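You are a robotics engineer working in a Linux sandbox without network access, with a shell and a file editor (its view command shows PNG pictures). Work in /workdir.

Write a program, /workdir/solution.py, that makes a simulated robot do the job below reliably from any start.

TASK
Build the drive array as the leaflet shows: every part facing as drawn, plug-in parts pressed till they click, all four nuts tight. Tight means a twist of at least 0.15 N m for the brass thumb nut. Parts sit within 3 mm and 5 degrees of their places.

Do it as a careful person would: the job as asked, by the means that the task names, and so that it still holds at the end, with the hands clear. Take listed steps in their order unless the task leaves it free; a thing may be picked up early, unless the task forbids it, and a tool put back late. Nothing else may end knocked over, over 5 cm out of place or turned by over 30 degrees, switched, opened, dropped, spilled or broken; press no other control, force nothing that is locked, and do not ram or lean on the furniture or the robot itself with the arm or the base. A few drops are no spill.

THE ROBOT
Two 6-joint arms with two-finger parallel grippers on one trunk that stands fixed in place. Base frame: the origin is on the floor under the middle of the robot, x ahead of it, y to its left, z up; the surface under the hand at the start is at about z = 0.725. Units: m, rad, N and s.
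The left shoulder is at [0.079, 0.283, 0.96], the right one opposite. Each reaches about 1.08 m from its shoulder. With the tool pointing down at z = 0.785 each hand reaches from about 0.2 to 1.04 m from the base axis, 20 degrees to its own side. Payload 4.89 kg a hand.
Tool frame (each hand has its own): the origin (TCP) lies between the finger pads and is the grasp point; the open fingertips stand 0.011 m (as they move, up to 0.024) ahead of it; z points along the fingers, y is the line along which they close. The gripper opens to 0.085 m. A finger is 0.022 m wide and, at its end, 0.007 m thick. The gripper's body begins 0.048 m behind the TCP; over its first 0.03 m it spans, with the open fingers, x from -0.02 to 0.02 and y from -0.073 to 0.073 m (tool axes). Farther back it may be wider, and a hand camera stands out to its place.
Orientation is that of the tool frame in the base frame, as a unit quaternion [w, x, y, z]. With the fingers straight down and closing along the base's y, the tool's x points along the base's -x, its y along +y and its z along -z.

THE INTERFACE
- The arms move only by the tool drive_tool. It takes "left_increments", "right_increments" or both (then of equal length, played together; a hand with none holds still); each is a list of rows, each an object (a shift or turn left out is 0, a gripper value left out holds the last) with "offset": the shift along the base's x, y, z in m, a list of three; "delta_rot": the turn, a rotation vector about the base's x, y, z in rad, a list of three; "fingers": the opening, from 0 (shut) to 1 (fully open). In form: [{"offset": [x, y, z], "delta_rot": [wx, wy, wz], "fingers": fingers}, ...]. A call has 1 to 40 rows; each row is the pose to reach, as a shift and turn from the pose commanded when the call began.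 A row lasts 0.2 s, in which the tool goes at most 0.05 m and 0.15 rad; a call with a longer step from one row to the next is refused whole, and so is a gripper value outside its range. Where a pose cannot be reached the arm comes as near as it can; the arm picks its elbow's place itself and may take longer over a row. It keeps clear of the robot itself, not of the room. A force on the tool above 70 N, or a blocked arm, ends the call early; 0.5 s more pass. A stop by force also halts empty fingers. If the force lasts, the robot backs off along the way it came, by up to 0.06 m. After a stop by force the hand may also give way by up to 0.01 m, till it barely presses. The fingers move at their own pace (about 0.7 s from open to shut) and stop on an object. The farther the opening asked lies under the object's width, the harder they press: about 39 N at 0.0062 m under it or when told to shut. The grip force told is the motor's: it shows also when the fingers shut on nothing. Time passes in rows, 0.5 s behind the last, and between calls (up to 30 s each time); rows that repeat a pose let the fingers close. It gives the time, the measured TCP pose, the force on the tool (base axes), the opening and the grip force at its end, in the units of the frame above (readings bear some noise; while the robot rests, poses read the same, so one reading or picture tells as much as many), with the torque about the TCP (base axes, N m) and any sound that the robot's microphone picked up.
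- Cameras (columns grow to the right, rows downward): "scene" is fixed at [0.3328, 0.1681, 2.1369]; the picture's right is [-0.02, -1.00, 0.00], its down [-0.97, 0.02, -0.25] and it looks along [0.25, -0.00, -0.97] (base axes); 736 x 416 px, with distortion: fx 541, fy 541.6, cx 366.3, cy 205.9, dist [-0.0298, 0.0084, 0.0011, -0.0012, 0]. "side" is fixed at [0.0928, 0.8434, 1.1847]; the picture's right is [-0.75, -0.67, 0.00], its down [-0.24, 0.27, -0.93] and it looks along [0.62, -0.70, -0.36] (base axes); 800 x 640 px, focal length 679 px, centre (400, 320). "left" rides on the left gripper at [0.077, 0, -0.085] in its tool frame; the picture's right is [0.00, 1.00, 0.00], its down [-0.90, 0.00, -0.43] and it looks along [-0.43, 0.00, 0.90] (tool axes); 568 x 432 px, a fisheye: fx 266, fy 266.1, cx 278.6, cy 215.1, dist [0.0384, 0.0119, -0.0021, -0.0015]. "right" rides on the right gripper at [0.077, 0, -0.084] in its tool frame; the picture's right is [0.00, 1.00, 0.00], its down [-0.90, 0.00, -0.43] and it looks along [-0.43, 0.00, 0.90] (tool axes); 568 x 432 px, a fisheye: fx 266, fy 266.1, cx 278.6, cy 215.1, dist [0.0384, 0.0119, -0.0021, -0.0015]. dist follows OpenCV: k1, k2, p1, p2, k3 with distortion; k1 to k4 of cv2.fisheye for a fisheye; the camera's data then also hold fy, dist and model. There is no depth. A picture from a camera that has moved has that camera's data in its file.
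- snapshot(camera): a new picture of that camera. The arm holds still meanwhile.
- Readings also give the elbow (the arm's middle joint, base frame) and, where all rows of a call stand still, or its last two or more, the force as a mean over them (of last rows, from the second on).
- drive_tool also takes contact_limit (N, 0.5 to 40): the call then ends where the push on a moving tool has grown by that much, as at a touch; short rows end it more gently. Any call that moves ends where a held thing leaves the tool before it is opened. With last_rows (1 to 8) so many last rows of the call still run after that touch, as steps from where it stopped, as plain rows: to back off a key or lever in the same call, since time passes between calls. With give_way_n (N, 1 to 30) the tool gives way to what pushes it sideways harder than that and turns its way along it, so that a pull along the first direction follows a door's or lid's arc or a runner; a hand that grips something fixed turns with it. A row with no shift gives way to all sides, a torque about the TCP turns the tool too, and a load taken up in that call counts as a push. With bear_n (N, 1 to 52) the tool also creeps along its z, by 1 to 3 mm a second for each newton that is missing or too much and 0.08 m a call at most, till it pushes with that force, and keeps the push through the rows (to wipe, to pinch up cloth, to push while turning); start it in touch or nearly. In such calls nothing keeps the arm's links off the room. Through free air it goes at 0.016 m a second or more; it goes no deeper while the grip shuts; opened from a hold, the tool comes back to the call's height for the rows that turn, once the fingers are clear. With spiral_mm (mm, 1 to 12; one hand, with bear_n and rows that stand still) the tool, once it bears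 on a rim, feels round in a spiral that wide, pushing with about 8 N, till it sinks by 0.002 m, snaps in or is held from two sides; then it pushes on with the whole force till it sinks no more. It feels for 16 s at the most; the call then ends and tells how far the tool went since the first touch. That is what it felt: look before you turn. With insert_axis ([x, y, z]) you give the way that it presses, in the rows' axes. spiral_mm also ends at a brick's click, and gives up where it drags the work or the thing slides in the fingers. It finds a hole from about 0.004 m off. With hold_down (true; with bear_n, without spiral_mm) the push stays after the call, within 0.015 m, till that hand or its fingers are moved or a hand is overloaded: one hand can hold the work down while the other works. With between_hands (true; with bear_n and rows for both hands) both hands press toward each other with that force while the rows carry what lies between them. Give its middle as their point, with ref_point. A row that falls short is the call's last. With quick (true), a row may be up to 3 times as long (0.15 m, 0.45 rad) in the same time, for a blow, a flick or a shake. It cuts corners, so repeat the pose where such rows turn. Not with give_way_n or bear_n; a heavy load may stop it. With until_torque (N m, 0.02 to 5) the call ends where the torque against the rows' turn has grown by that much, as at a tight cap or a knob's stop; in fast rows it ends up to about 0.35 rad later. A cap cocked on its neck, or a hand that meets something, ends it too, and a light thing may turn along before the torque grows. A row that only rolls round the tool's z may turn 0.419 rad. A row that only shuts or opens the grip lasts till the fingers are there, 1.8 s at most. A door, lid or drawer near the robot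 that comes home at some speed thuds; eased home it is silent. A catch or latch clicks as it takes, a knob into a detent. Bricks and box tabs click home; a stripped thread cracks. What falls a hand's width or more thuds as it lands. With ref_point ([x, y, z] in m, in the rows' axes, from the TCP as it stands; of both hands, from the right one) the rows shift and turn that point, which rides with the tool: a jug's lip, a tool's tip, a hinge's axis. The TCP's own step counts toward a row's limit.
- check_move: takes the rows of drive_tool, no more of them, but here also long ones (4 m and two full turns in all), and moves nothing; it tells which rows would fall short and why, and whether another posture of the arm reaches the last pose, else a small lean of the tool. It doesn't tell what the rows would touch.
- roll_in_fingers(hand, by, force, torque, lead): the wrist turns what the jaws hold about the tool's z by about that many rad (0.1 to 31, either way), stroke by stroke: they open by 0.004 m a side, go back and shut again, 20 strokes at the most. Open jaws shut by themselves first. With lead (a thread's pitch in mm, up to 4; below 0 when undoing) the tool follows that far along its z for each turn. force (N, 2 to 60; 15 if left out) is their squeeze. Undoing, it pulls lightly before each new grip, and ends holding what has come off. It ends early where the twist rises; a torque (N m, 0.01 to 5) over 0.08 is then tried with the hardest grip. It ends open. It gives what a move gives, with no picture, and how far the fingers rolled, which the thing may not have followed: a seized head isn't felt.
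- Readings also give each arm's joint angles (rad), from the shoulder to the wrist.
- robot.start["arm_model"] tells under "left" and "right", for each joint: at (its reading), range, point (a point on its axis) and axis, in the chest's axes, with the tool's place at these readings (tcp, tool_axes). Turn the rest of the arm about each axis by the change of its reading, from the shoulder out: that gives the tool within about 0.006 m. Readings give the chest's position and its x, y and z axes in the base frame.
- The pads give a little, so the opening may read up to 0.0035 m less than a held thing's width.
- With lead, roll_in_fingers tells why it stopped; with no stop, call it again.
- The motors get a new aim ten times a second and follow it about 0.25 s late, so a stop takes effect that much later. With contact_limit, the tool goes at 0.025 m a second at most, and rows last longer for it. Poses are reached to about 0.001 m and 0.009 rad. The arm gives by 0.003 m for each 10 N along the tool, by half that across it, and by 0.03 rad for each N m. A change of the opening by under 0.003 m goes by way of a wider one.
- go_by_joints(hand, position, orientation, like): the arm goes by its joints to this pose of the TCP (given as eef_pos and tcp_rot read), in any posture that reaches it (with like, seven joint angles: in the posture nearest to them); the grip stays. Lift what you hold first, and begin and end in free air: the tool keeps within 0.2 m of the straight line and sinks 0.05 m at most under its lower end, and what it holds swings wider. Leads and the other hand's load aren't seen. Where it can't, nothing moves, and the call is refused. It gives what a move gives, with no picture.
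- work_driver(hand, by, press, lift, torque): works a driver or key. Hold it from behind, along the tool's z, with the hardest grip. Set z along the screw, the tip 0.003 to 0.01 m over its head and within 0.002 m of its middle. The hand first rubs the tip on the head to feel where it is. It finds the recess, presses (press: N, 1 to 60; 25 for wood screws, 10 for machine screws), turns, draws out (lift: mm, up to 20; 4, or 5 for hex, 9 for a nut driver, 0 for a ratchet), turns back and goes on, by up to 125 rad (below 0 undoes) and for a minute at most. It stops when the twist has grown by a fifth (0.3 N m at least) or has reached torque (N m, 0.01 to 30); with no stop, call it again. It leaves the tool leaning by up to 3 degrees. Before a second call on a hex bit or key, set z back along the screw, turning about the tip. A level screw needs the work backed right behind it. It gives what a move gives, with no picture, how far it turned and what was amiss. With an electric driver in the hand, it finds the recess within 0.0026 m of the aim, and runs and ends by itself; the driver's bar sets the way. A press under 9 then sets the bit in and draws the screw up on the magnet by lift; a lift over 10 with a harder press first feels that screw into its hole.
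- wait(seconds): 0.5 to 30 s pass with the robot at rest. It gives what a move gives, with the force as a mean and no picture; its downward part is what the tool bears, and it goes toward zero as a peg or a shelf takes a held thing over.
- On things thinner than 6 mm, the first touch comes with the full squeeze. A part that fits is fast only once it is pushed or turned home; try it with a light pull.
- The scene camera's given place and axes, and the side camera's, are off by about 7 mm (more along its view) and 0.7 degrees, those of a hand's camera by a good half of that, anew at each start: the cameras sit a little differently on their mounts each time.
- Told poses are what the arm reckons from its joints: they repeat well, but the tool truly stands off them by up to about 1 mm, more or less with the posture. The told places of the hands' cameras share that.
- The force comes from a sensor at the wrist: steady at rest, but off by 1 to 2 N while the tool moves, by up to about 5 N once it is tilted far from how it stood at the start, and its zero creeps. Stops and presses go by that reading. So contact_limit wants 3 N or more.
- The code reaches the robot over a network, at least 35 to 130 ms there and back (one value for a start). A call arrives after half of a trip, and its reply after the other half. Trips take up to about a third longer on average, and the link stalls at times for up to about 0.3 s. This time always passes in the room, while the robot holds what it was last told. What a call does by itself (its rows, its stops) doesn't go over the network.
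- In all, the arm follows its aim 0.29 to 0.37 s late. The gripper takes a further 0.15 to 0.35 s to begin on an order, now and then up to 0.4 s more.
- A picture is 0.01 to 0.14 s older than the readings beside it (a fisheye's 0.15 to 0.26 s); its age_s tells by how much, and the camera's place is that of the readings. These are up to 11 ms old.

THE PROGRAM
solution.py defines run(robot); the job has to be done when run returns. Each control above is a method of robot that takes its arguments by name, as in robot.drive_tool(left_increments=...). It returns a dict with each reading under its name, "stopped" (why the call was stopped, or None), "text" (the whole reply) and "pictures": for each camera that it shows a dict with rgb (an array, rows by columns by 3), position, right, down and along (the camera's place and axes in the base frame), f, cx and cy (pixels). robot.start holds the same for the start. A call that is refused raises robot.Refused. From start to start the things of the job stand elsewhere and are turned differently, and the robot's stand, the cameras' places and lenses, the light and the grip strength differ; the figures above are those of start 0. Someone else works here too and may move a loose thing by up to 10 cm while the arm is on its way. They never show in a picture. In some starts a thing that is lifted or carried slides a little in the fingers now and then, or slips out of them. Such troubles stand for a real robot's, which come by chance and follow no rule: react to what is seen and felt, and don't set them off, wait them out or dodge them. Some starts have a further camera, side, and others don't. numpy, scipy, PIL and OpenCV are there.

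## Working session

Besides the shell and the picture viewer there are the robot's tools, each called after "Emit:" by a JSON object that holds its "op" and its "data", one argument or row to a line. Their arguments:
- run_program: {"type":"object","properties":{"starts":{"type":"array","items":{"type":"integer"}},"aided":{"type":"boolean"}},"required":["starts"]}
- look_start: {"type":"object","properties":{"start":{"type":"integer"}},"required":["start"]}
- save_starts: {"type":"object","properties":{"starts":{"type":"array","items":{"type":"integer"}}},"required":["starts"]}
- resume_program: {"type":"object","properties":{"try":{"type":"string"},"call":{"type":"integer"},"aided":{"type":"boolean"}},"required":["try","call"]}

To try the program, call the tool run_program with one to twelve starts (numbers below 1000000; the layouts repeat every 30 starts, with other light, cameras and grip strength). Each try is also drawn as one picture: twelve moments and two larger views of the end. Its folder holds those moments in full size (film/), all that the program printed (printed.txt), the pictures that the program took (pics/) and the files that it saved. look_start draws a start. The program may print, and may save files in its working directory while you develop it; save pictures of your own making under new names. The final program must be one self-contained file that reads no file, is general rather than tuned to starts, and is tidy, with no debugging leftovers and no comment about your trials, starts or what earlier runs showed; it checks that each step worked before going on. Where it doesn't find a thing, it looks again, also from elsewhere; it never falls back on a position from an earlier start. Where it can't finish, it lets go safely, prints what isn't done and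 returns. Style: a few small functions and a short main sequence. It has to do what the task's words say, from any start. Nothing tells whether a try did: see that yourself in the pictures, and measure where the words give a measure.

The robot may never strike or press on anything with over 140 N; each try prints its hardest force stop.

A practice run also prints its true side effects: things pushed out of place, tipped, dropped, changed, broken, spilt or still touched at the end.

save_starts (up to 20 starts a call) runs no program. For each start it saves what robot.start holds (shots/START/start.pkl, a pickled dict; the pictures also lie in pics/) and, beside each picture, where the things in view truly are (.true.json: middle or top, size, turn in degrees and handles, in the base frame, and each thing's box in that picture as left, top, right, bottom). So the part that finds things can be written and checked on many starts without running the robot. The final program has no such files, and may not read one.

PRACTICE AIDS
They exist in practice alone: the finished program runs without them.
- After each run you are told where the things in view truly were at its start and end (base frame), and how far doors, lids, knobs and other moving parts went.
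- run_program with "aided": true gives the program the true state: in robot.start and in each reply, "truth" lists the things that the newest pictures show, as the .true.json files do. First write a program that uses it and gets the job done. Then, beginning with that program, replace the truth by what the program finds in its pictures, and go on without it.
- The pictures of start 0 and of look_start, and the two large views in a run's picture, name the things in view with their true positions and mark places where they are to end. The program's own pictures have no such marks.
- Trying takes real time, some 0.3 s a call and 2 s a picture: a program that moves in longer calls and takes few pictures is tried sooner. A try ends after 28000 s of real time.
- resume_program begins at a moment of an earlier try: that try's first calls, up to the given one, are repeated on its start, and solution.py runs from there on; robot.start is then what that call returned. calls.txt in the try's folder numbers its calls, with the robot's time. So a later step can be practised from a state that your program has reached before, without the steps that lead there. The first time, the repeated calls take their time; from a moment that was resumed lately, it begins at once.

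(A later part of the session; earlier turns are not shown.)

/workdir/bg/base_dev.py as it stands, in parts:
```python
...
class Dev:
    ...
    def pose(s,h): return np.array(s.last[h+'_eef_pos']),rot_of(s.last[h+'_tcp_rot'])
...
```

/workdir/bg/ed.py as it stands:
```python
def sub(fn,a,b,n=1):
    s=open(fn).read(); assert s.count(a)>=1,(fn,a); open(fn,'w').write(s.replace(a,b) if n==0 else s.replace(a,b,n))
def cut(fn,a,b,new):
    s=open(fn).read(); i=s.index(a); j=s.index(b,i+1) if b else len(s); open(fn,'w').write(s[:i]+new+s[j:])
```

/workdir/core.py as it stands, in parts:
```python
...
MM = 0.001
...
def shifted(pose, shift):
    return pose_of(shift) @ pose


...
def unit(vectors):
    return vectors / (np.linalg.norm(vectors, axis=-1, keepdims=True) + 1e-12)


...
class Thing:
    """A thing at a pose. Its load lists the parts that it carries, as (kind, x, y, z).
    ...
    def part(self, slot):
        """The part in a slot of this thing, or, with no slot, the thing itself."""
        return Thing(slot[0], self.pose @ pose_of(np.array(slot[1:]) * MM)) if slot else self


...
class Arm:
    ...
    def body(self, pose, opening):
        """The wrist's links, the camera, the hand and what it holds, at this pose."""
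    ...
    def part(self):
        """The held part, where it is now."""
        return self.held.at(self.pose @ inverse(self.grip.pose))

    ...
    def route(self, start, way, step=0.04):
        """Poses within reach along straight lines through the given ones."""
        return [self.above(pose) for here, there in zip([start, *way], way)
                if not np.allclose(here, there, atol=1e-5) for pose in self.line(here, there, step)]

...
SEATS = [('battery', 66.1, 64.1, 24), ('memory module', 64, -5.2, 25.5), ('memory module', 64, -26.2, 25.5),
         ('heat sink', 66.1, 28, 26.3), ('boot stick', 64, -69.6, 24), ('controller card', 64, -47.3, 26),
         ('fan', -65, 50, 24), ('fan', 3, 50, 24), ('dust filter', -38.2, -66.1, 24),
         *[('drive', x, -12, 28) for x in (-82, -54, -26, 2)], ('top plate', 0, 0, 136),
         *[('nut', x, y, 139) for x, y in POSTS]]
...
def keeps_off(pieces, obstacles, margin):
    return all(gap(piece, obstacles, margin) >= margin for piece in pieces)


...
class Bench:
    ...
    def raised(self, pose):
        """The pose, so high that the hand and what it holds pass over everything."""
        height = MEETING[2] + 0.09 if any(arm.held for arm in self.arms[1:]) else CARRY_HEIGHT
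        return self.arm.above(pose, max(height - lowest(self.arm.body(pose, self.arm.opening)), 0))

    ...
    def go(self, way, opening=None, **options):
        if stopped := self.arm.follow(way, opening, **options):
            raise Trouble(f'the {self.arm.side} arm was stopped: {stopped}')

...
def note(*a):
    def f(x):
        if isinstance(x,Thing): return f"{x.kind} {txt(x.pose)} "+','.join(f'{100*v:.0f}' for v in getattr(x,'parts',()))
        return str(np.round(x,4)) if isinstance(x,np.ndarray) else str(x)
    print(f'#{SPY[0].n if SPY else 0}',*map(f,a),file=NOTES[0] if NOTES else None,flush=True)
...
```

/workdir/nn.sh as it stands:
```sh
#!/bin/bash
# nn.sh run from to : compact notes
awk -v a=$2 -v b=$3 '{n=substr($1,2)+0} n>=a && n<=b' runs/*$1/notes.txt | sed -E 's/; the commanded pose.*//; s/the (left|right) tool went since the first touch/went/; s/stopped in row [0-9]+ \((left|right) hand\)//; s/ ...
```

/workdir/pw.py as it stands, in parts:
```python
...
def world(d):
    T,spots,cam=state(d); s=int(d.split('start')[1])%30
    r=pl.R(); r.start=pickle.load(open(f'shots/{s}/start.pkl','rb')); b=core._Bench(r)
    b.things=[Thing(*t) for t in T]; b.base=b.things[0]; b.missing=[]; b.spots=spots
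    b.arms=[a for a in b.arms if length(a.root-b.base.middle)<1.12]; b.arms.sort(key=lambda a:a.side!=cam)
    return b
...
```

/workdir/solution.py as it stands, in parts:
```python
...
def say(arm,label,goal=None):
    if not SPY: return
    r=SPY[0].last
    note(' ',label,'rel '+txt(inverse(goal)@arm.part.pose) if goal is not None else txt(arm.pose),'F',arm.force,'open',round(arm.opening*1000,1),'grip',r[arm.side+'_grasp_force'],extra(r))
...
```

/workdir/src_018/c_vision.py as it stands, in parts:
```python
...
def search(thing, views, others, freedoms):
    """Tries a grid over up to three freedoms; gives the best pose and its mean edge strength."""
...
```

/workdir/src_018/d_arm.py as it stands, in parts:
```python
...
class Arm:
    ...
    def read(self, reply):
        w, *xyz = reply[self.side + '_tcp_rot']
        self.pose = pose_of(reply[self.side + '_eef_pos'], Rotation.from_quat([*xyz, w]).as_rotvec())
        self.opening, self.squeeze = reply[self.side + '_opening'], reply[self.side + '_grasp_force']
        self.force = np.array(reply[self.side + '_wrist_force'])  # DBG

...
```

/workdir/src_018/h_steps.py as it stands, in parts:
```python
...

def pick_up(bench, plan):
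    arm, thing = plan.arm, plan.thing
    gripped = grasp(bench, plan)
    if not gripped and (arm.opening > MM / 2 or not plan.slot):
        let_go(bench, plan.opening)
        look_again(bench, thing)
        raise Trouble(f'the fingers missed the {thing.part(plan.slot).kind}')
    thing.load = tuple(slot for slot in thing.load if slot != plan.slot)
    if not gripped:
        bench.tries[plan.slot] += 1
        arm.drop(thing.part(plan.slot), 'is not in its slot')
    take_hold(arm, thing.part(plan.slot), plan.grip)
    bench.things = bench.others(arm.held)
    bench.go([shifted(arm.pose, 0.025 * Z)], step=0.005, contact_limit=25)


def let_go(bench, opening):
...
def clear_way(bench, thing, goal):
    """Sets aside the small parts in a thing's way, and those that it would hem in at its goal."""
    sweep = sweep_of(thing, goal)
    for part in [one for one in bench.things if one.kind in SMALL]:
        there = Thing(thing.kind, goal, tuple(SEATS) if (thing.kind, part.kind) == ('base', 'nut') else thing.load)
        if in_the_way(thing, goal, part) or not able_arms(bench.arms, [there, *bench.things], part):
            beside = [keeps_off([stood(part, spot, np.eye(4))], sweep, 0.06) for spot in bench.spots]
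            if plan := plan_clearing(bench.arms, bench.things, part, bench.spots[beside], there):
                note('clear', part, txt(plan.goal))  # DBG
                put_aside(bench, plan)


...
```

```bash
cd /workdir && for s in 241 245; do n=$(grep "has caught" runs/018_start$s/notes.txt | head -1 | sed 's/^#//; s/ .*//'); echo "--- $s"; ./nn.sh 018_start$s $((n-14)) $((n+32)) 160 | grep -v "locate base\|locate tray"; done; echo --- 266; ./nn.sh 018_start266 47 135 150 | grep -v "locate base\|locate tray\|in hand"
```

```text
--- 241
#178 seated [-1. -0.6 -0.5][-0.4 0.5 -0.8] 0.76 0.51 
#178 ===== ('controller card', 64, -47.3, 26) right tilt 0.2 width 0.001 0.019 0.012 0.37
#184 shut [824.1 -100. 798.7][-89.5 -11.7 179.9] F [0.1 0.3 1.1] open 1.8 grip 32.2 
#187 in hand [-2.4 0. -5.1][0. 1.1 0. ] 0.95 
#189 in hand [-2.3 -0. -5.9][0. 2.6 0. ] 0.76 
#190 over rel [-0.5 0.2 35. ][-0.1 0. -0. ] F [0. -0.5 0.5] open 1.8 grip 32.3 
#191 touch rel [0.9 0.3 11.7][0.2 -0.2 0.3] F [0.6 0.5 -3.6] open 1.8 grip 31.8 CONTACT11
#192 spiral rel [2.3 -0.5 4. ][-0.4 -0.2 3. ] F [8.6 9.2 6.3] open 1.8 grip 32.3 went: [-0.003, -0.001, -0.002]
#192 Trouble: the controller card has caught on its seat 
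#200 guess controller card [728.5 37.5 751. ][-88.6 0. 0. ] 31,49 0.219
#200 found controller card [728.7 37.3 755.3][-89.4 1. 4.8] 
#203 poke rel [0. 0. -1.] [-0.9 0.6 27.3] snap
#205 seated [1.4 -0.6 0.7][0.5 -0.2 0.8] 0.75 0.6 
#205 ===== ('fan', -65, 50, 24) right tilt 0.4 width 0.015 0.033 0.026 0.61
#212 locate fan [830.3 -270.1 725. ][23.8 0. -0. ] 91,88 0.88 by [0.1 1.3 0. ][1. -0. -0.]
#214 locate fan [830.4 -270.3 725. ][23.8 0. -0. ] 93,91 0.88 by [0. -0.2 -0. ][-0. -0. -0.]
#216 shut [838.3 -266.4 791.4][23.8 22.9 180. ] F [-0.2 -1.3 0.7] open 14.7 grip 38.7 
#220 in hand [-1.3 0. 0.2][0. -2.2 -0. ] 0.84 
#222 in hand [-2.9 -0. -1.4][0. 0.4 0. ] 0.98 
#223 over rel [-0.4 -0.5 37.4][0.2 -0.2 -0. ] F [0.9 0. 0. ] open 14.7 grip 38.8 
#224 touch rel [-0.3 0.3 0.4][-0.1 0.1 0.1] F [0.5 0.1 1.7] open 14.7 grip 38.8 CONTACT16
--- 245
#146 shut [880.7 -91.9 778.9][-9.580e+01 -1.000e-01 1.799e+02] F [0.7 0.9 -0.3] open 4.3 grip 38.0 
#149 in hand [0.9 -0. 0.6][0. 0.2 0. ] 0.5 
#152 in hand [-1.1 -0. -0.8][0. 4.5 0. ] 0.88 
#153 over rel [-0.3 -0.1 26.9][-0.2 0. 0.1] F [0.4 -0.5 -0.8] open 4.3 grip 38.5 
#154 touch rel [-0.6 0.1 8.6][-0.2 0.2 -0.3] F [1.6 1.3 -4.3] open 4.3 grip 37.9 CONTACT9
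#155 spiral rel [-0.6 -0.9 1.5][-0.1 -2.8 0.5] F [5.1 -6.4 3.9] open 4.3 grip 38.1 went: [-0.001, 0.002, -0.004]
#155 Trouble: the memory module has caught on its seat 
#163 guess memory module [782.9 16.9 750.5][-88.2 0. 0. ] 67,53 0.492
#163 found memory module [781.2 16. 750.5][-89.1 0. 0. ] 
#166 poke rel [0. 0. -0.2] [-1.9 -4.7 28.6] snap
#168 seated [-0.1 1.1 -0.3][0.3 -0.2 1.6] 0.99 0.65 
#168 ===== ('memory module', 64, -26.2, 25.5) right tilt 0 width 0.004 0.022 0.011 0.33
#174 shut [872.9 -173.1 778.5][-95.5 -0.2 -179.6] F [0.2 -0.2 -0.8] open 4.3 grip 38.9 
#177 in hand [2.5 -0. 3. ][0. 4.4 0. ] 0.39 
#180 in hand [-4.7 0. -2.9][0. 3.8 0. ] 0.8 
#181 over rel [-0.8 -0.3 26.9][-0.3 0.2 -0.2] F [0.6 -0.8 0.1] open 4.3 grip 38.9 
#182 touch rel [0.4 0.3 7.9][-0.3 0.1 0.3] F [0.8 0. -4.2] open 4.3 grip 38.4 CONTACT9
#183 spiral rel [-0. 0.3 3.6][0.4 0.2 -1.6] F [-4.2 3.6 6.5] open 4.3 grip 38.1 went: [0.001, 0.000, -0.002]
#187 poke rel [0. 0. -0.1] [-5.1 -4.9 29.9] snap
--- 266
#47 leaflet [0. 205. 127.5][0. 0. 58.2]
#47 found tray [849.5 -89.6 725. ][-89.5 0. 0. ] 
#47 found rack [704.5 -109.8 725. ][-90.8 0. 0. ] 
#47 found top plate [806.6 385.3 725. ][172.7 0. 0. ] 
#47 found heat sink [629.7 226.5 725. ][8.4 0. 0. ] 
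#47 found battery [689.4 184.5 725. ][-95. 0. 0.] 
#47 found fan [633. -242.1 725. ][33.3 0. -0. ] 
#47 found fan [629.1 107. 725. ][-143. -0. 0.] 
#47 found nut [841.6 530.3 725.1][30.6 0. 0. ] 
#47 found nut [621.2 493.9 725.1][-9.4 0. 0. ] 
#47 found nut [7.353e+02 -7.000e-01 7.251e+02][-9.4 0. 0. ] 
#47 found nut [606.5 335.2 725.1][20.6 0. 0. ] 
#47 slide base [815. 149.6 725. ][-90. 0. 0.] [-0.02 0.01 0. ]
#54 shut [769. 161.9 801.8][89.8 -0.2 -179.8] F [-1.8 0. 0. ] open 8.0 grip 36.5 
#55 slid [752.4 169.6 801.6][8.940e+01 1.000e-01 1.796e+02] F [9.9 -6.6 -0.1] open 8.0 grip 37.1 
#56 slid [748.5 172. 801.9][89.6 0.2 180. ] F [9.5 -7. 0.1] open 8.0 grip 37.0 
#65 locate heat sink [629.2 226.4 725. ][8.5 0. 0. ] 92,89 0.94 by [-0.4 0. 0. ][0.2 0. 0. ]
#65 locate battery [690.4 184.1 725. ][-96.1 0. 0. ] 78,67 0.75 by [0.2 1.1 0. ][-1.1 0. 0. ]
#65 locate fan [629. 106.7 725. ][-142.9 -0. 0. ] 99,91 0.96 by [0.3 0.2 -0. ][0.1 -0. -0. ]
#65 Trouble: the battery cannot be brought to its seat 
#66 relay battery [690.4 184.1 725. ][-96.1 0. 0. ] [614.9 24.6 725. ][-135. 0. 0.] left 0.05 1.100
#75 locate battery [690.9 184. 725. ][-96.5 -0. -0. ] 78,72 0.71 by [0.1 0.5 0. ][-0.4 -0. -0. ]
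#77 locate battery [690.9 183.8 726.6][-96.8 -1.4 6.3] 72,75 0.47 by [0.3 0. 1.6][-0.3 -1.4 6.3]
#79 shut [688.2 185.1 752.1][173.5 6.2 -178.6] F [-0.3 0.3 0.4] open 50.0 grip 36.5 
#81 over rel [0.1 0.3 39.7][-0.1 0.1 0.2] F [-0.2 -0.3 0.2] open 50.0 grip 37.2 
#82 touch rel [-0.1 0.8 3.1][-0.1 0.1 0.2] F [0. 0.2 1.2] open 50.0 grip 37.1 CONTACT15
#84 found battery [614.9 24.6 725. ][-135. 0. 0.] 
#84 ===== ('battery', 66.1, 64.1, 24) left tilt 0 width 0.018 0.036 0.029 0.25
#91 locate battery [616.1 24.2 725. ][-135.9 -0. 0. ] 88,79 0.74 by [-0.5 1.1 0. ][-0.9 -0. 0. ]
#93 locate battery [615.8 24.5 725. ][-135.6 -0. 0. ] 88,81 0.66 by [0. -0.5 0. ][0.3 0. 0. ]
#95 shut [616.2 24.9 760.3][-1.357e+02 -1.000e-01 1.799e+02] F [-0.3 -0.2 0.4] open 18.0 grip 37.0 
#102 over rel [0.2 -0.4 18.7][-0.2 0.2 -0.2] F [-0.3 -0.2 0. ] open 18.0 grip 36.3 
#103 touch rel [-0.3 0. 0.2][0.3 -0.1 0. ] F [0.3 -0.3 -1.6] open 18.0 grip 36.8 heard: snap | CONTACT9
#106 seated [-0.8 -0.4 -1.8][0.4 -0.5 0. ] 0.99 0.8 
#106 ===== ('memory module', 64, -5.2, 25.5) left tilt 0 width 0.004 0.022 0.022 0.15
#113 shut [792.2 -39.5 778.9][9.050e+01 1.000e-01 1.799e+02] F [-0.2 0. 0.3] open 4.4 grip 33.4 
#120 over rel [0.2 -0.2 26.6][-0.1 -0. -0.4] F [-0.7 -0.3 0.3] open 4.4 grip 33.7 
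#121 touch rel [0.1 0.8 9.9][0.4 0.3 0.1] F [0. -0.3 -1. ] open 4.4 grip 33.3 CONTACT9
#122 spiral rel [-0.4 -0.3 4.1][0.4 -0.7 1.1] F [1.2 -0.5 0.6] open 4.4 grip 33.2 went: [-0.002, 0.000, -0.005] | : SANK
#126 poke rel [0. 0. -0.3] [-2.3 -0.2 29.6] snap
#128 seated [0.4 0.8 -0.9][0.3 -0.1 1.4] 0.92 0.56 
#128 ===== ('memory module', 64, -26.2, 25.5) right tilt 0 width 0.068 0.085 0.079 1.25
#135 shut [795.2 -131.7 770.7][-179. -0.2 -179.9] F [0.7 -0.2 -0.1] open 68.0 grip 36.8 
```

```bash
cd /workdir && python - <<'E'
import re,glob,numpy as np
def num(s): return np.array(re.sub(r'(?<!e)-',' -',s).split(),float)
for f in sorted(glob.glob('runs/01[1-8]_*/notes.txt')):
    cur=None; L=open(f).read().split('\n')
    for i,l in enumerate(L):
        if m:=re.search(r"===== \('([\w ]+)'",l): cur=m[1]
        elif re.search(r'#\d+ (relay|clear|pass|slide)',l) or 'Trouble' in l: cur=None
        elif cur and (m:=re.search(r' spiral rel \[([^]]*)\]\[([^]]*)\]',l)):
            p,t=num(m[1]),num(m[2])
            if np.hypot(t[1],t[2])>2.1:
                nx=[re.sub(r' +',' ',x)[:60] for x in L[i+1:i+8] if re.search('poke|seated|Trouble',x)][:2]
                print(f[5:8],f[14:17],cur,p,t,'snap'*('snap' in l),nx)
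E
```

```text
011 120 controller card [ 0.5 -0.2  1. ] [-0.6  1.5 -1.7]  ['#167 seated [0.1 1.6 0.2][ 0.8 0.1 -0.1] 0.79 0.1 true [2.6 ']
011 120 controller card [ 0.8 -0.2 -0.2] [-0.5  1.1 -2. ] snap ['#167 seated [0.1 1.6 0.2][ 0.8 0.1 -0.1] 0.79 0.1 true [2.6 ']
011 121 memory module [-0.2  0.1  2.9] [-0.2  1.9  2. ]  ['#97 seated [ 1.1 -2. 0.1][-0.4 0. -0.1] 0.9 0.8 true [-0.1 -']
011 121 memory module [-0.2  0.4  1.9] [0.1 2.4 4.3]  ['#97 seated [ 1.1 -2. 0.1][-0.4 0. -0.1] 0.9 0.8 true [-0.1 -']
011 121 memory module [-0.7  1.6 -2.1] [0.3 3.2 6.5] snap ['#97 seated [ 1.1 -2. 0.1][-0.4 0. -0.1] 0.9 0.8 true [-0.1 -']
011 121 memory module [-0.3  0.3  3.1] [-0.6 -1.7  2.1]  ['#116 seated [ 0.4 -1.1 0.1][-0.4 0. -0.2] 0.62 0.87 true [0.']
011 121 memory module [ 0.5  0.9 -2.2] [-0.1 -1.7  3.9] snap ['#116 seated [ 0.4 -1.1 0.1][-0.4 0. -0.2] 0.62 0.87 true [0.']
011 121 controller card [2.1 0.3 2.3] [0.8 2.7 0.4]  ['#170 seated [-0.1 1.7 0.1][0.5 0. 0.7] 0.57 0.08 true [2.2 0']
011 121 controller card [  1.9  -1.9 -19.8] [-0.2  4.9 -3.3]  ['#170 seated [-0.1 1.7 0.1][0.5 0. 0.7] 0.57 0.08 true [2.2 0']
011 121 controller card [  1.   -2.  -19.3] [-0.4  6.2 -3.5]  ['#170 seated [-0.1 1.7 0.1][0.5 0. 0.7] 0.57 0.08 true [2.2 0']
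011 123 memory module [-0.3  0.9 -1.1] [0.4 1.7 2.9] snap ['#98 seated [-0.5 -0.9 -0.2][-0.5 0. -0. ] 0.61 0.84 true [ 0']
011 123 memory module [ 0.1  1.  -0.3] [ 0.1 -1.7  2. ] snap ['#117 seated [0.2 0.6 0.5][-0.8 -0. 0.5] 0.57 0.9 true [ 0.7 ']
011 124 memory module [-0.7  1.2 -1.2] [0.1 2.  2.7] snap ['#69 seated [-0.6 -1.1 -0. ][ 0.1 -0.1 -0.3] 0.73 0.87 true [']
011 124 memory module [0.3 1.6 3.3] [0.5 2.6 0.5]  ['#89 seated [-0.3 -0.8 0.1][-0.6 -0. -0.6] 0.7 0.92 true [0. ']
011 125 memory module [-1.   1.   0.7] [-1.   4.7  0.1] snap ['#141 seated [-0.7 0.8 0.1][-0.6 0. -0. ] 0.63 0.85 true [-0.']
011 125 controller card [2.9 1.7 2.1] [-0.4  1.   3.6]  ['#227 seated [-0. -1.4 0.2][-0.1 -0. 0.1] 0.69 0.48 true [ 1.']
011 125 controller card [ 2.5  1.8 -1.7] [-0.5  0.2  2.3] snap ['#227 seated [-0. -1.4 0.2][-0.1 -0. 0.1] 0.69 0.48 true [ 1.']
011 126 controller card [ 0.2 -0.4  1.9] [ 0.2  1.8 -1.1]  ['#189 seated [0.1 0.6 0.1][-0.3 -0. 0.4] 0.45 0.1 true [0.9 0']
011 126 controller card [ 0.5 -0.4  0.8] [ 0.   2.3 -1.1] snap ['#189 seated [0.1 0.6 0.1][-0.3 -0. 0.4] 0.45 0.1 true [0.9 0']
011 139 memory module [ 1.  -1.6 -0.2] [-0.7  1.4  2.5] snap ['#136 seated [ 0. -1.4 -0.2][-0.4 -0. 0. ] 0.84 0.84 true [ 1']
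011 139 memory module [ 0.4 -0.5  3.5] [-0.2  0.5  2.1]  ['#154 seated [-0.1 0.9 0.2][0.4 0. 0.3] 0.65 0.89 true [ 0.5 ']
011 139 controller card [ 0.8 -0.3  5.9] [-0.1  2.1  0.2]  ['#208 seated [ 0.3 -0.1 0.1][0.1 0. 1.1] 0.6 0.15 true [ 2.1 ']
011 139 controller card [ 0.7 -0.2  4.7] [0.4 3.7 0.9]  ['#208 seated [ 0.3 -0.1 0.1][0.1 0. 1.1] 0.6 0.15 true [ 2.1 ']
011 139 controller card [ 0.4 -0.3  3.5] [0.6 4.6 1.8]  ['#208 seated [ 0.3 -0.1 0.1][0.1 0. 1.1] 0.6 0.15 true [ 2.1 ']
011 139 controller card [-0.2  0.   1.9] [0.6 5.4 2.4]  ['#208 seated [ 0.3 -0.1 0.1][0.1 0. 1.1] 0.6 0.15 true [ 2.1 ']
011 139 top plate [ 3.5 -0.6 -0.1] [ 0.1 -2.7  0.9]  ['#363 seated [ 1.2 -0.2 1.4][0.1 0.1 0.1] 0.93 0.59 true [ 1.']
011 148 memory module [-1.   0.8 -0.2] [1.  2.6 2.1] snap ['#149 seated [-0.1 0.7 0.5][1.2 0. 0.5] 0.51 0.81 true [0.2 0']
011 148 memory module [-0.1  1.1  0.8] [ 0.3 -1.5  3.6] snap ['#168 seated [-1.3 -1.5 0.2][-0.2 -0.1 -0.3] 0.43 0.78 true [']
011 148 controller card [1.3 0.6 4.7] [0.1 2.6 0.3]  ['#222 seated [-0.3 -1.2 0.2][ 1.8 -0. -0. ] 0.54 0.14 true [2']
014 157 dust filter [ 0.3  0.  11.1] [ 0.1  8.8 -0.3]  ['#260 poke rel [ 0. 0. 14.7] [0.3 0.6 0.9] ', '#261 Trouble: the dust filter does not go home']
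014 163 controller card [ 0.5 -0.2  1.7] [ 0.3  0.4 -2.6]  ['#184 poke rel [ 0. 0. -1.2] [-5.4 -2.3 25.8] snap', '#186 seated [1. 0.6 2.3][-0. -0.4 -0.5] 0.77 0.59 true [1.5 ']
014 163 fan [ 1.2 -0.4  0.5] [ 0.8  2.2 -0.5]  ['#233 seated [-1.2 0. -0. ][ 0.2 -0.1 -0. ] 0.43 0.68 true [ ']
014 174 fan [ 0.7 16.  26.8] [-0.1  0.4  6.4]  []
014 174 fan [ 0.6 15.6 26.7] [0.5 0.2 5.7]  []
014 174 fan [ 0.  15.6 26.8] [-0.1  0.5  6.3]  ['#264 Trouble: the fan does not go in']
014 174 fan [-0.1 15.3 26.7] [-0.2  0.1  4.6]  []
014 174 fan [-1.3 15.8 27.1] [-0.1  1.7  4.8]  []
014 174 fan [ 0.5 15.9 26.8] [0.3 0.7 5.7]  ['#311 Trouble: the fan does not go in']
014 174 fan [-0.1 15.9 27.4] [0.3 0.8 6. ]  []
014 174 fan [ 0.2 15.4 26.7] [-0.1  0.1  5.9]  []
014 174 fan [-0.6 15.5 26.7] [0.2 0.8 4.6]  ['#358 Trouble: the fan does not go in']
014 174 fan [-0.3 15.9 27.3] [0.7 1.2 5.1]  []
014 174 fan [-0.1 16.2 27. ] [-0.1  0.8  6.7]  ['#403 Trouble: the fan does not go in']
014 174 fan [-1.  14.8 33.6] [0.4 1.1 6. ]  ['#403 Trouble: the fan does not go in']
014 174 fan [ 1.3 16.3 26.6] [-0.5 -0.1  5.8]  []
014 174 fan [ 0.5 15.7 26.6] [-0.1 -0.1  5.5]  []
014 174 fan [-0.5 15.5 26.5] [-0.2  0.   5.9]  ['#450 Trouble: the fan does not go in']
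014 174 fan [-0.5 16.2 27.1] [0.6 1.  5.7]  []
014 174 fan [-0.  15.9 26.7] [-0.2 -0.1  6.5]  []
014 174 fan [-0.4 16.7 26.6] [0.1 0.4 6.8]  ['#497 Trouble: the fan does not go in']
015 183 dust filter [-2.3  2.  12. ] [3.8 8.6 0.7]  ['#257 poke rel [ 0. 0. 14.1] [-0.6 0.4 1.5] ', '#258 Trouble: the dust filter does not go home']
015 184 battery [-0.6 -0.2  1.8] [-0.4 -2.8  0.2]  ['#52 poke rel [0. 0. 3.5] [0.2 3.4 5.4] ', '#53 Trouble: the battery does not go home']
015 184 controller card [0.2 0.8 1.6] [-0.6  3.3  0.5]  ['#194 poke rel [ 0. 0. -11.4] [ 2.8 -1. 2.9] ', '#196 seated [-0.4 1. 0.3][ 0.2 -0.1 0. ] 0.16 0.38 ']
015 192 memory module [0.2 1.  3.8] [0.2 1.3 2.4]  ['#119 poke rel [ 0. 0. -0.1] [-1.1 2.3 29.6] snap', '#121 seated [0.2 0.5 0.2][-0. -0.1 0.7] 0.96 0.48 ']
015 192 memory module [ 0.5 -0.7  4.3] [-0.9 -2.5  0.6]  ['#140 poke rel [0. 0. 0.2] [-1.2 0.1 28.7] snap', '#142 seated [ 0.7 0.6 -0.8][-0. 0.1 1.8] 0.91 0.57 ']
015 192 controller card [0.7 1.1 5.3] [ 0.2  2.2 -0.1]  ['#198 poke rel [ 0. 0. -0.9] [-1.9 1.8 24.7] snap', '#200 seated [1.1 0.2 1.5][ 0.5 -0.2 -0.3] 0.67 0.54 ']
017 214 fan [1.1 1.3 0.1] [-1.3  0.1  2.4]  ['#210 seated [-0.5 0.5 0.1][-0.4 -0.1 0. ] 0.44 0.33 ']
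017 224 fan [-0.8  1.3 -0.5] [-0.5 -1.4  1.7]  ['#245 seated [-0.5 -0.3 -0.8][-0.3 0.1 0. ] 0.71 0.42 ']
017 229 memory module [0.  1.4 1.2] [ 0.3 -2.   0.8] snap ['#135 seated [-0.7 0.4 0.4][-0.7 0. -0.3] 0.79 0.84 ']
017 234 memory module [ 0.2 -0.5  1.8] [-0.7  0.6  2.2]  ['#85 poke rel [ 0. 0. -0.4] [-0.7 1.2 30.9] snap', '#87 seated [ 0.4 -0.7 -0.4][-0.1 0.2 -0.1] 0.75 0.56 ']
018 241 controller card [ 2.3 -0.5  4. ] [-0.4 -0.2  3. ]  ['#192 Trouble: the controller card has caught on its seat ', '#203 poke rel [ 0. 0. -1.] [-0.9 0.6 27.3] snap']
018 245 memory module [-0.6 -0.9  1.5] [-0.1 -2.8  0.5]  ['#155 Trouble: the memory module has caught on its seat ', '#166 poke rel [ 0. 0. -0.2] [-1.9 -4.7 28.6] snap']
018 246 memory module [-0.4  1.3  4. ] [0.5 0.6 2.2]  ['#119 poke rel [ 0. 0. -0.6] [-4.8 -4.4 28.2] snap', '#121 seated [ 0.1 1.3 -0.2][ 0. -0. 1.3] 0.99 0.63 ']
018 246 fan [-1.9 -0.4  1.6] [-1.2  0.5 -2.8]  ['#235 seated [-2.9 -0.1 -0.2][-0.3 -0.3 0.1] 0.62 0.55 ']
018 250 memory module [0.6 0.7 4.5] [ 0.6  1.9 -1.3]  ['#110 poke rel [ 0. 0. -0.4] [-6.3 5. 29.5] snap', '#112 seated [ 0.5 0.8 -0. ][ 0.2 0.1 -1.1] 0.99 0.52 ']
```

```bash
cd /workdir && export OMP_NUM_THREADS=1 OPENBLAS_NUM_THREADS=1 && python - <<'E'
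from ed import *
f='src/h_steps.py'
sub(f,'''def pick_up(bench, plan):''','''def lift_inwards(bench):
    """Near the table's edge, lifts the held part on a slant away from it, if the way is free."""
    arm, inwards = bench.arm, bench.base.pose[:3, 1]
    depth = ((arm.pose[:3, 3] - bench.spots) @ inwards).max()
    for shift in np.arange(0.1 - depth, 0.02, -0.02):
        top = bench.raised(shifted(arm.pose, shift * inwards))
        way = arm.route(arm.pose, [top], 0.01)
        if all(keeps_off(arm.body(pose, arm.opening), bench.things, 0.012) for pose in way):
            note('  slant', round(depth, 3), round(shift, 3))  # DBG
            return bench.go([top])


def pick_up(bench, plan):''')
sub(f,'''    bench.go([shifted(arm.pose, 0.025 * Z)], step=0.005, contact_limit=25)
''','''    bench.go([shifted(arm.pose, 0.025 * Z)], step=0.005, contact_limit=25)
    lift_inwards(bench)
''')
sub(f,'''        there = Thing(thing.kind, goal, tuple(SEATS) if (thing.kind, part.kind) == ('base', 'nut') else thing.load)
''','''        load = tuple(SEATS) if (thing.kind, part.kind) == ('base', 'nut') else thing.load
        there = Thing(thing.kind, shifted(goal, 3 * MM * unit((part.pose - goal)[:3, 3])), load)
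''')
E
./build.sh; cat > li.py <<'E'
import sys,glob,core,pw,pl
from core import *
def take(b,plan):
    pl_take(b,plan); arm=plan.arm; part=plan.thing.part(plan.slot); arm.held,arm.grip=part,plan.grip
    arm.pose=shifted(part.pose@plan.grip.pose,.025*Z); arm.opening=plan.grip.width; went=[]
    b.go=lambda way:went.append(way[0]); lift_inwards(b); inw=b.base.pose[:3,1]; d=((arm.pose[:3,3]-b.spots)@inw).max()
    if d<.08: R.append(f"{part.kind[:2]}{d*1000:.0f}>{(went[0]-arm.pose)[:3,3]@inw*1000 if went else 0:.0f}")
    arm.held=None
pl_take=pl.take; pl.take=take
for d in sorted(sum([glob.glob(f'runs/{a}') for a in sys.argv[1:]],[])):
    R=[]; b=pw.world(d); s=pw.dry(b); e=((b.spots@b.base.pose[:3,1]).min()); print(d[14:],f'edge {e:.3f}',s[:150],'\n     ',' '.join(R),flush=True)
E
(python li.py '017_*' > v/li_a.txt & python li.py '018_*' > v/li_b.txt; wait); cat v/li_a.txt v/li_b.txt
```

```text
211 edge 0.615 [batL0.1 g53] <base[  0. -40.]L0.0> [batL0.1 g28] baL0.2 heL0.4 [nutL0.3 g60] 
      ba0>60 he8>92 fa55>45 dr18>0 dr26>0 dr39>21 dr48>52 nu0>40 nu40>60 nu-4>104 nu0>60
212 edge 0.615 <base[ 20. -10.]L0.0> baR0.7 heR0.4 [fanR1.8 g60] [fanR1.2 g60] [nutR0.5 g60] 
      ba66>0 he-6>97 fa0>100 fa-10>110 dr26>0 dr34>46 dr38>42 dr41>59 nu24>76 nu27>33 nu23>37 nu25>35
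213 edge 0.614 <base[-30. -10.]L0.0> [batL0.1 g52] baL0.2 heL0.4 faR1.3 [nutL0.5 g60] [nutL0.5 g60] 
      ba0>100 he9>91 dr79>21 dr71>29 dr63>37 dr54>34 nu9>31 nu25>75 nu0>100
214 edge 0.665 baR0.3 heR0.4 [nutR0.5 g60] 
      ba58>0 he7>93 dr46>0 dr55>25 dr64>0 dr73>27 nu31>69 nu-18>118 nu27>73 nu25>55
217 edge 0.615 <base[-30. -10.]L0.0> baL0.3 heL0.4 faL1.3 [fanR1.1 g60] [nutL0.3 g60] 
      ba-19>0 he64>0 fa0>80 dr63>37 dr70>30 dr77>23 nu-5>105 nu-2>102 nu0>100
219 edge 0.616 [heaL0.4 g60] [nutL0.1 g34] [nutL0.1 g36] <base[-10. -30.]L0.0> baL0.2 meR1.0 heR0.4 [nutL0.5 g60] 
      ba50>0 he6>54 fa17>83 nu0>60 nu0>80 nu27>0 nu0>60
223 edge 0.615 [batL0.1 g19] <base[  0. -40.]L0.0> baL0.2 heR0.4 [nutL0.3 g60] 
      ba0>40 he-15>59 fa53>17 dr69>0 dr73>0 nu51>49 nu2>98 nu0>40
224 edge 0.615 [nutL0.1 g60] [nutL0.1 g31] [nutL0.1 g48] <base[-10. -40.]L0.0> [nutL0.2 g42] baL0.3 heL0.4 [fanR0.2 g42] 
      ba45>0 he37>63 fa0>100 dr29>31 dr32>48 dr36>44 dr40>55 nu0>40 nu0>71 nu0>60 nu0>60
226 edge 0.665 [heaR0.5 g54] [nutR0.3 g18] <base[  0. -70.]L0.0> baL0.2 heR0.4 [fanR0.8 g60] [nutL0.1 g60] [nutR0.3 g60] 
      ba-17>57 he-6>106 fa38>62 fa-10>110 dr16>0 dr23>37 dr24>36 dr25>75 nu0>44 nu0>44
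229 edge 0.665 [heaL0.3 g28] [fanL0.0 g33] [nutL0.1 g48] <base[  0. -70.]L0.0> baL0.2 heR0.4 [nutR0.3 g55] 
      he-4>104 fa-0>100 dr69>0 dr76>24 dr78>22 dr80>20 nu56>44 nu0>100 nu-14>57 nu0>0
234 edge 0.615 baL0.2 heL0.4 faL1.1 
      ba-7>107 he20>80 dr40>40 dr38>42 dr37>43 dr35>65 nu6>94 nu43>37 nu52>0 nu55>0
238 edge 0.714 [heaL0.3 g54] [batL0.3 g42] [nutL0.1 g38] <base[  20. -130.]L0.0> baR0.5 heL0.6 faR1.1 [fanR1.3 g36] <tray[ -5. -35.]R0.4> [nutL0.3 g50] 
      ba0>100 he-6>106 fa-0>100 dr15>0 dr19>81 dr20>40 dr20>80 nu54>46 nu0>100 nu0>100
241 edge 0.615 [batL0.1 g52] <base[  0. -40.]L0.0> [batL0.1 g32] baL0.2 heL0.4 [nutL0.3 g60] 
      ba0>60 he9>91 fa55>45 dr18>0 dr26>0 dr39>21 dr48>52 nu1>39 nu41>59 nu-3>103 nu0>60
245 edge 0.716 [batR0.3 g60] [nutL0.3 g51] [nutL0.1 g60] <base[  20. -130.]L0.0> [batR0.3 g51] baR0.2 heL0.6 <tray[ 15. -15.]R0.3> faR1.1 [fanR1.1 g47] [nutL0.5 g60] 
      ba0>100 fa-0>100 dr14>0 dr19>0 dr29>31 dr34>66 nu78>22 nu0>100 nu0>100 nu0>100
246 edge 0.666 [batL0.1 g35] [nutL0.3 g20] <base[ 10. -90.]L0.0> baR0.5 heL0.6 [nutL0.5 g60] 
      ba0>100 he27>73 fa50>50 dr69>0 dr69>0 dr75>25 dr75>25 nu0>0 nu0>43
248 edge 0.615 baL0.2 heL0.4 
      ba41>39 he-7>107 dr75>25 dr69>31 nu48>32 nu-25>125 nu61>0
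250 edge 0.615 [heaL0.3 g32] <base[  0. -40.]L0.0> baL0.2 heL0.4 [fanR0.4 g53] [fanR0.8 g53] [nutL0.3 g60] 
      ba4>61 he-6>106 fa0>80 fa-3>83 dr72>28 dr57>43 dr47>53 dr32>68 nu44>56 nu26>74 nu0>40
251 edge 0.615 baL0.2 heL0.4 [fanR0.5 g60] 
      ba16>84 he24>76 fa0>98 dr41>59 dr35>65 dr30>70 dr25>75 nu48>52 nu2>98 nu-10>110 nu58>0
255 edge 0.616 baL0.2 heL0.4 
      ba70>30 he24>76 fa42>58 fa63>0 dr53>27 dr60>40 dr67>33 dr73>27 nu-16>116 nu-12>112 nu-13>113
257 edge 0.615 <base[-10. -20.]L0.0> baL0.2 meR1.0 heL0.8 [fanR0.9 g60] [nutL0.5 g60] 
      fa22>78 fa0>86 dr80>20 nu19>81 nu14>86 nu25>55
258 edge 0.615 <base[-10. -20.]L0.0> baL0.2 heL0.4 [nutL0.3 g59] 
      ba21>0 he9>51 fa53>18 dr22>38 dr28>32 dr34>46 dr40>60 nu9>91 nu54>46 nu16>44 nu25>0
260 edge 0.615 [batL0.6 g60] baL0.2 heL0.4 [fanR1.5 g53] 
      ba0>93 he10>90 fa0>87 dr35>45 dr38>42 dr40>40 dr43>57 nu59>41 nu7>93 nu48>32 nu55>0
262 edge 0.616 <base[  0. -20.]L0.0> baL0.6 heR0.4 [nutR0.5 g60] 
      ba49>0 he-12>72 dr49>0 dr64>0 dr74>26 nu-9>109 nu-24>124 nu45>0 nu25>35
266 edge 0.615 [batL0.1 g29] <base[-10. -20.]L0.0> baL0.2 meR1.3 heR0.4 [nutL0.3 g60] 
      ba0>100 he16>68 fa18>48 fa14>86 nu6>94 nu-9>109 nu25>0
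```

```bash
cd /workdir && export OMP_NUM_THREADS=1 OPENBLAS_NUM_THREADS=1 && python - <<'E'
from ed import *
f='src/h_steps.py'
sub(f,'''    lift_inwards(bench)
''','''    if not plan.slot:
        lift_inwards(bench)
''')
E
./build.sh; for s in 25 1 26 4; do python fake.py $s | tail -1; done; (python pl.py $(seq 0 14) > v/pl_a.txt & python pl.py $(seq 15 29) > v/pl_b.txt; wait); grep -c '\*\*' v/pl_a.txt v/pl_b.txt; diff <(cat v/pl_a_old.txt v/pl_b_old.txt | cut -d' ' -f1,3-) <(cat v/pl_a.txt v/pl_b.txt | cut -d' ' -f1,3-) | grep '^>' | cut -c1-120; ./build.sh final; cp -r src src_019; python -c "import ast;ast.parse(open('solution.py').read())"; grep -c "DBG\|note(\|say(" solution.py; awk 'length>120' solution.py; md5sum solution.py; sed -n '/^def lift_inwards/,/^def let_go/p' solution.py
```

```text
[] 249 8.797477722167969
[] 245 8.512852430343628
[] 230 5.671424865722656
[] 205 3.283994197845459
v/pl_a.txt:0
v/pl_b.txt:0
> 10 [heaL0.3] <base[  0. -40.]L0.0> baL0.2/pl0.4 meL0.0 meL0.5 heL0.4 boR0.3/pr0.4 coR0.4 [fanR0.4] faL0.5 [fanR0.8] fa
> 28 [batL0.1] [heaL0.3] <base[  20. -130.]L0.0> [batL0.1] baL0.2/pl0.4 meR0.3 meR0.3 heL0.6 boR0.4/pr0.4 coR0.4 faR1.1/
0
cd2d4d6bba33ae6cb8a11e1b9f2c9f8b  solution.py
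def lift_inwards(bench):
    """Near the table's edge, lifts the held part on a slant away from it, if the way is free."""
    arm, inwards = bench.arm, bench.base.pose[:3, 1]
    depth = ((arm.pose[:3, 3] - bench.spots) @ inwards).max()
    for shift in np.arange(0.1 - depth, 0.02, -0.02):
        top = bench.raised(shifted(arm.pose, shift * inwards))
        way = arm.route(arm.pose, [top], 0.01)
        if all(keeps_off(arm.body(pose, arm.opening), bench.things, 0.012) for pose in way):
            return bench.go([top])


def pick_up(bench, plan):
    arm, thing = plan.arm, plan.thing
    gripped = grasp(bench, plan)
    if not gripped and (arm.opening > MM / 2 or not plan.slot):
        let_go(bench, plan.opening)
        look_again(bench, thing)
        raise Trouble(f'the fingers missed the {thing.part(plan.slot).kind}')
    thing.load = tuple(slot for slot in thing.load if slot != plan.slot)
    if not gripped:
        bench.tries[plan.slot] += 1
        arm.drop(thing.part(plan.slot), 'is not in its slot')
    take_hold(arm, thing.part(plan.slot), plan.grip)
    bench.things = bench.others(arm.held)
    bench.go([shifted(arm.pose, 0.025 * Z)], step=0.005, contact_limit=25)
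    if not plan.slot:
        lift_inwards(bench)


def let_go(bench, opening):
```

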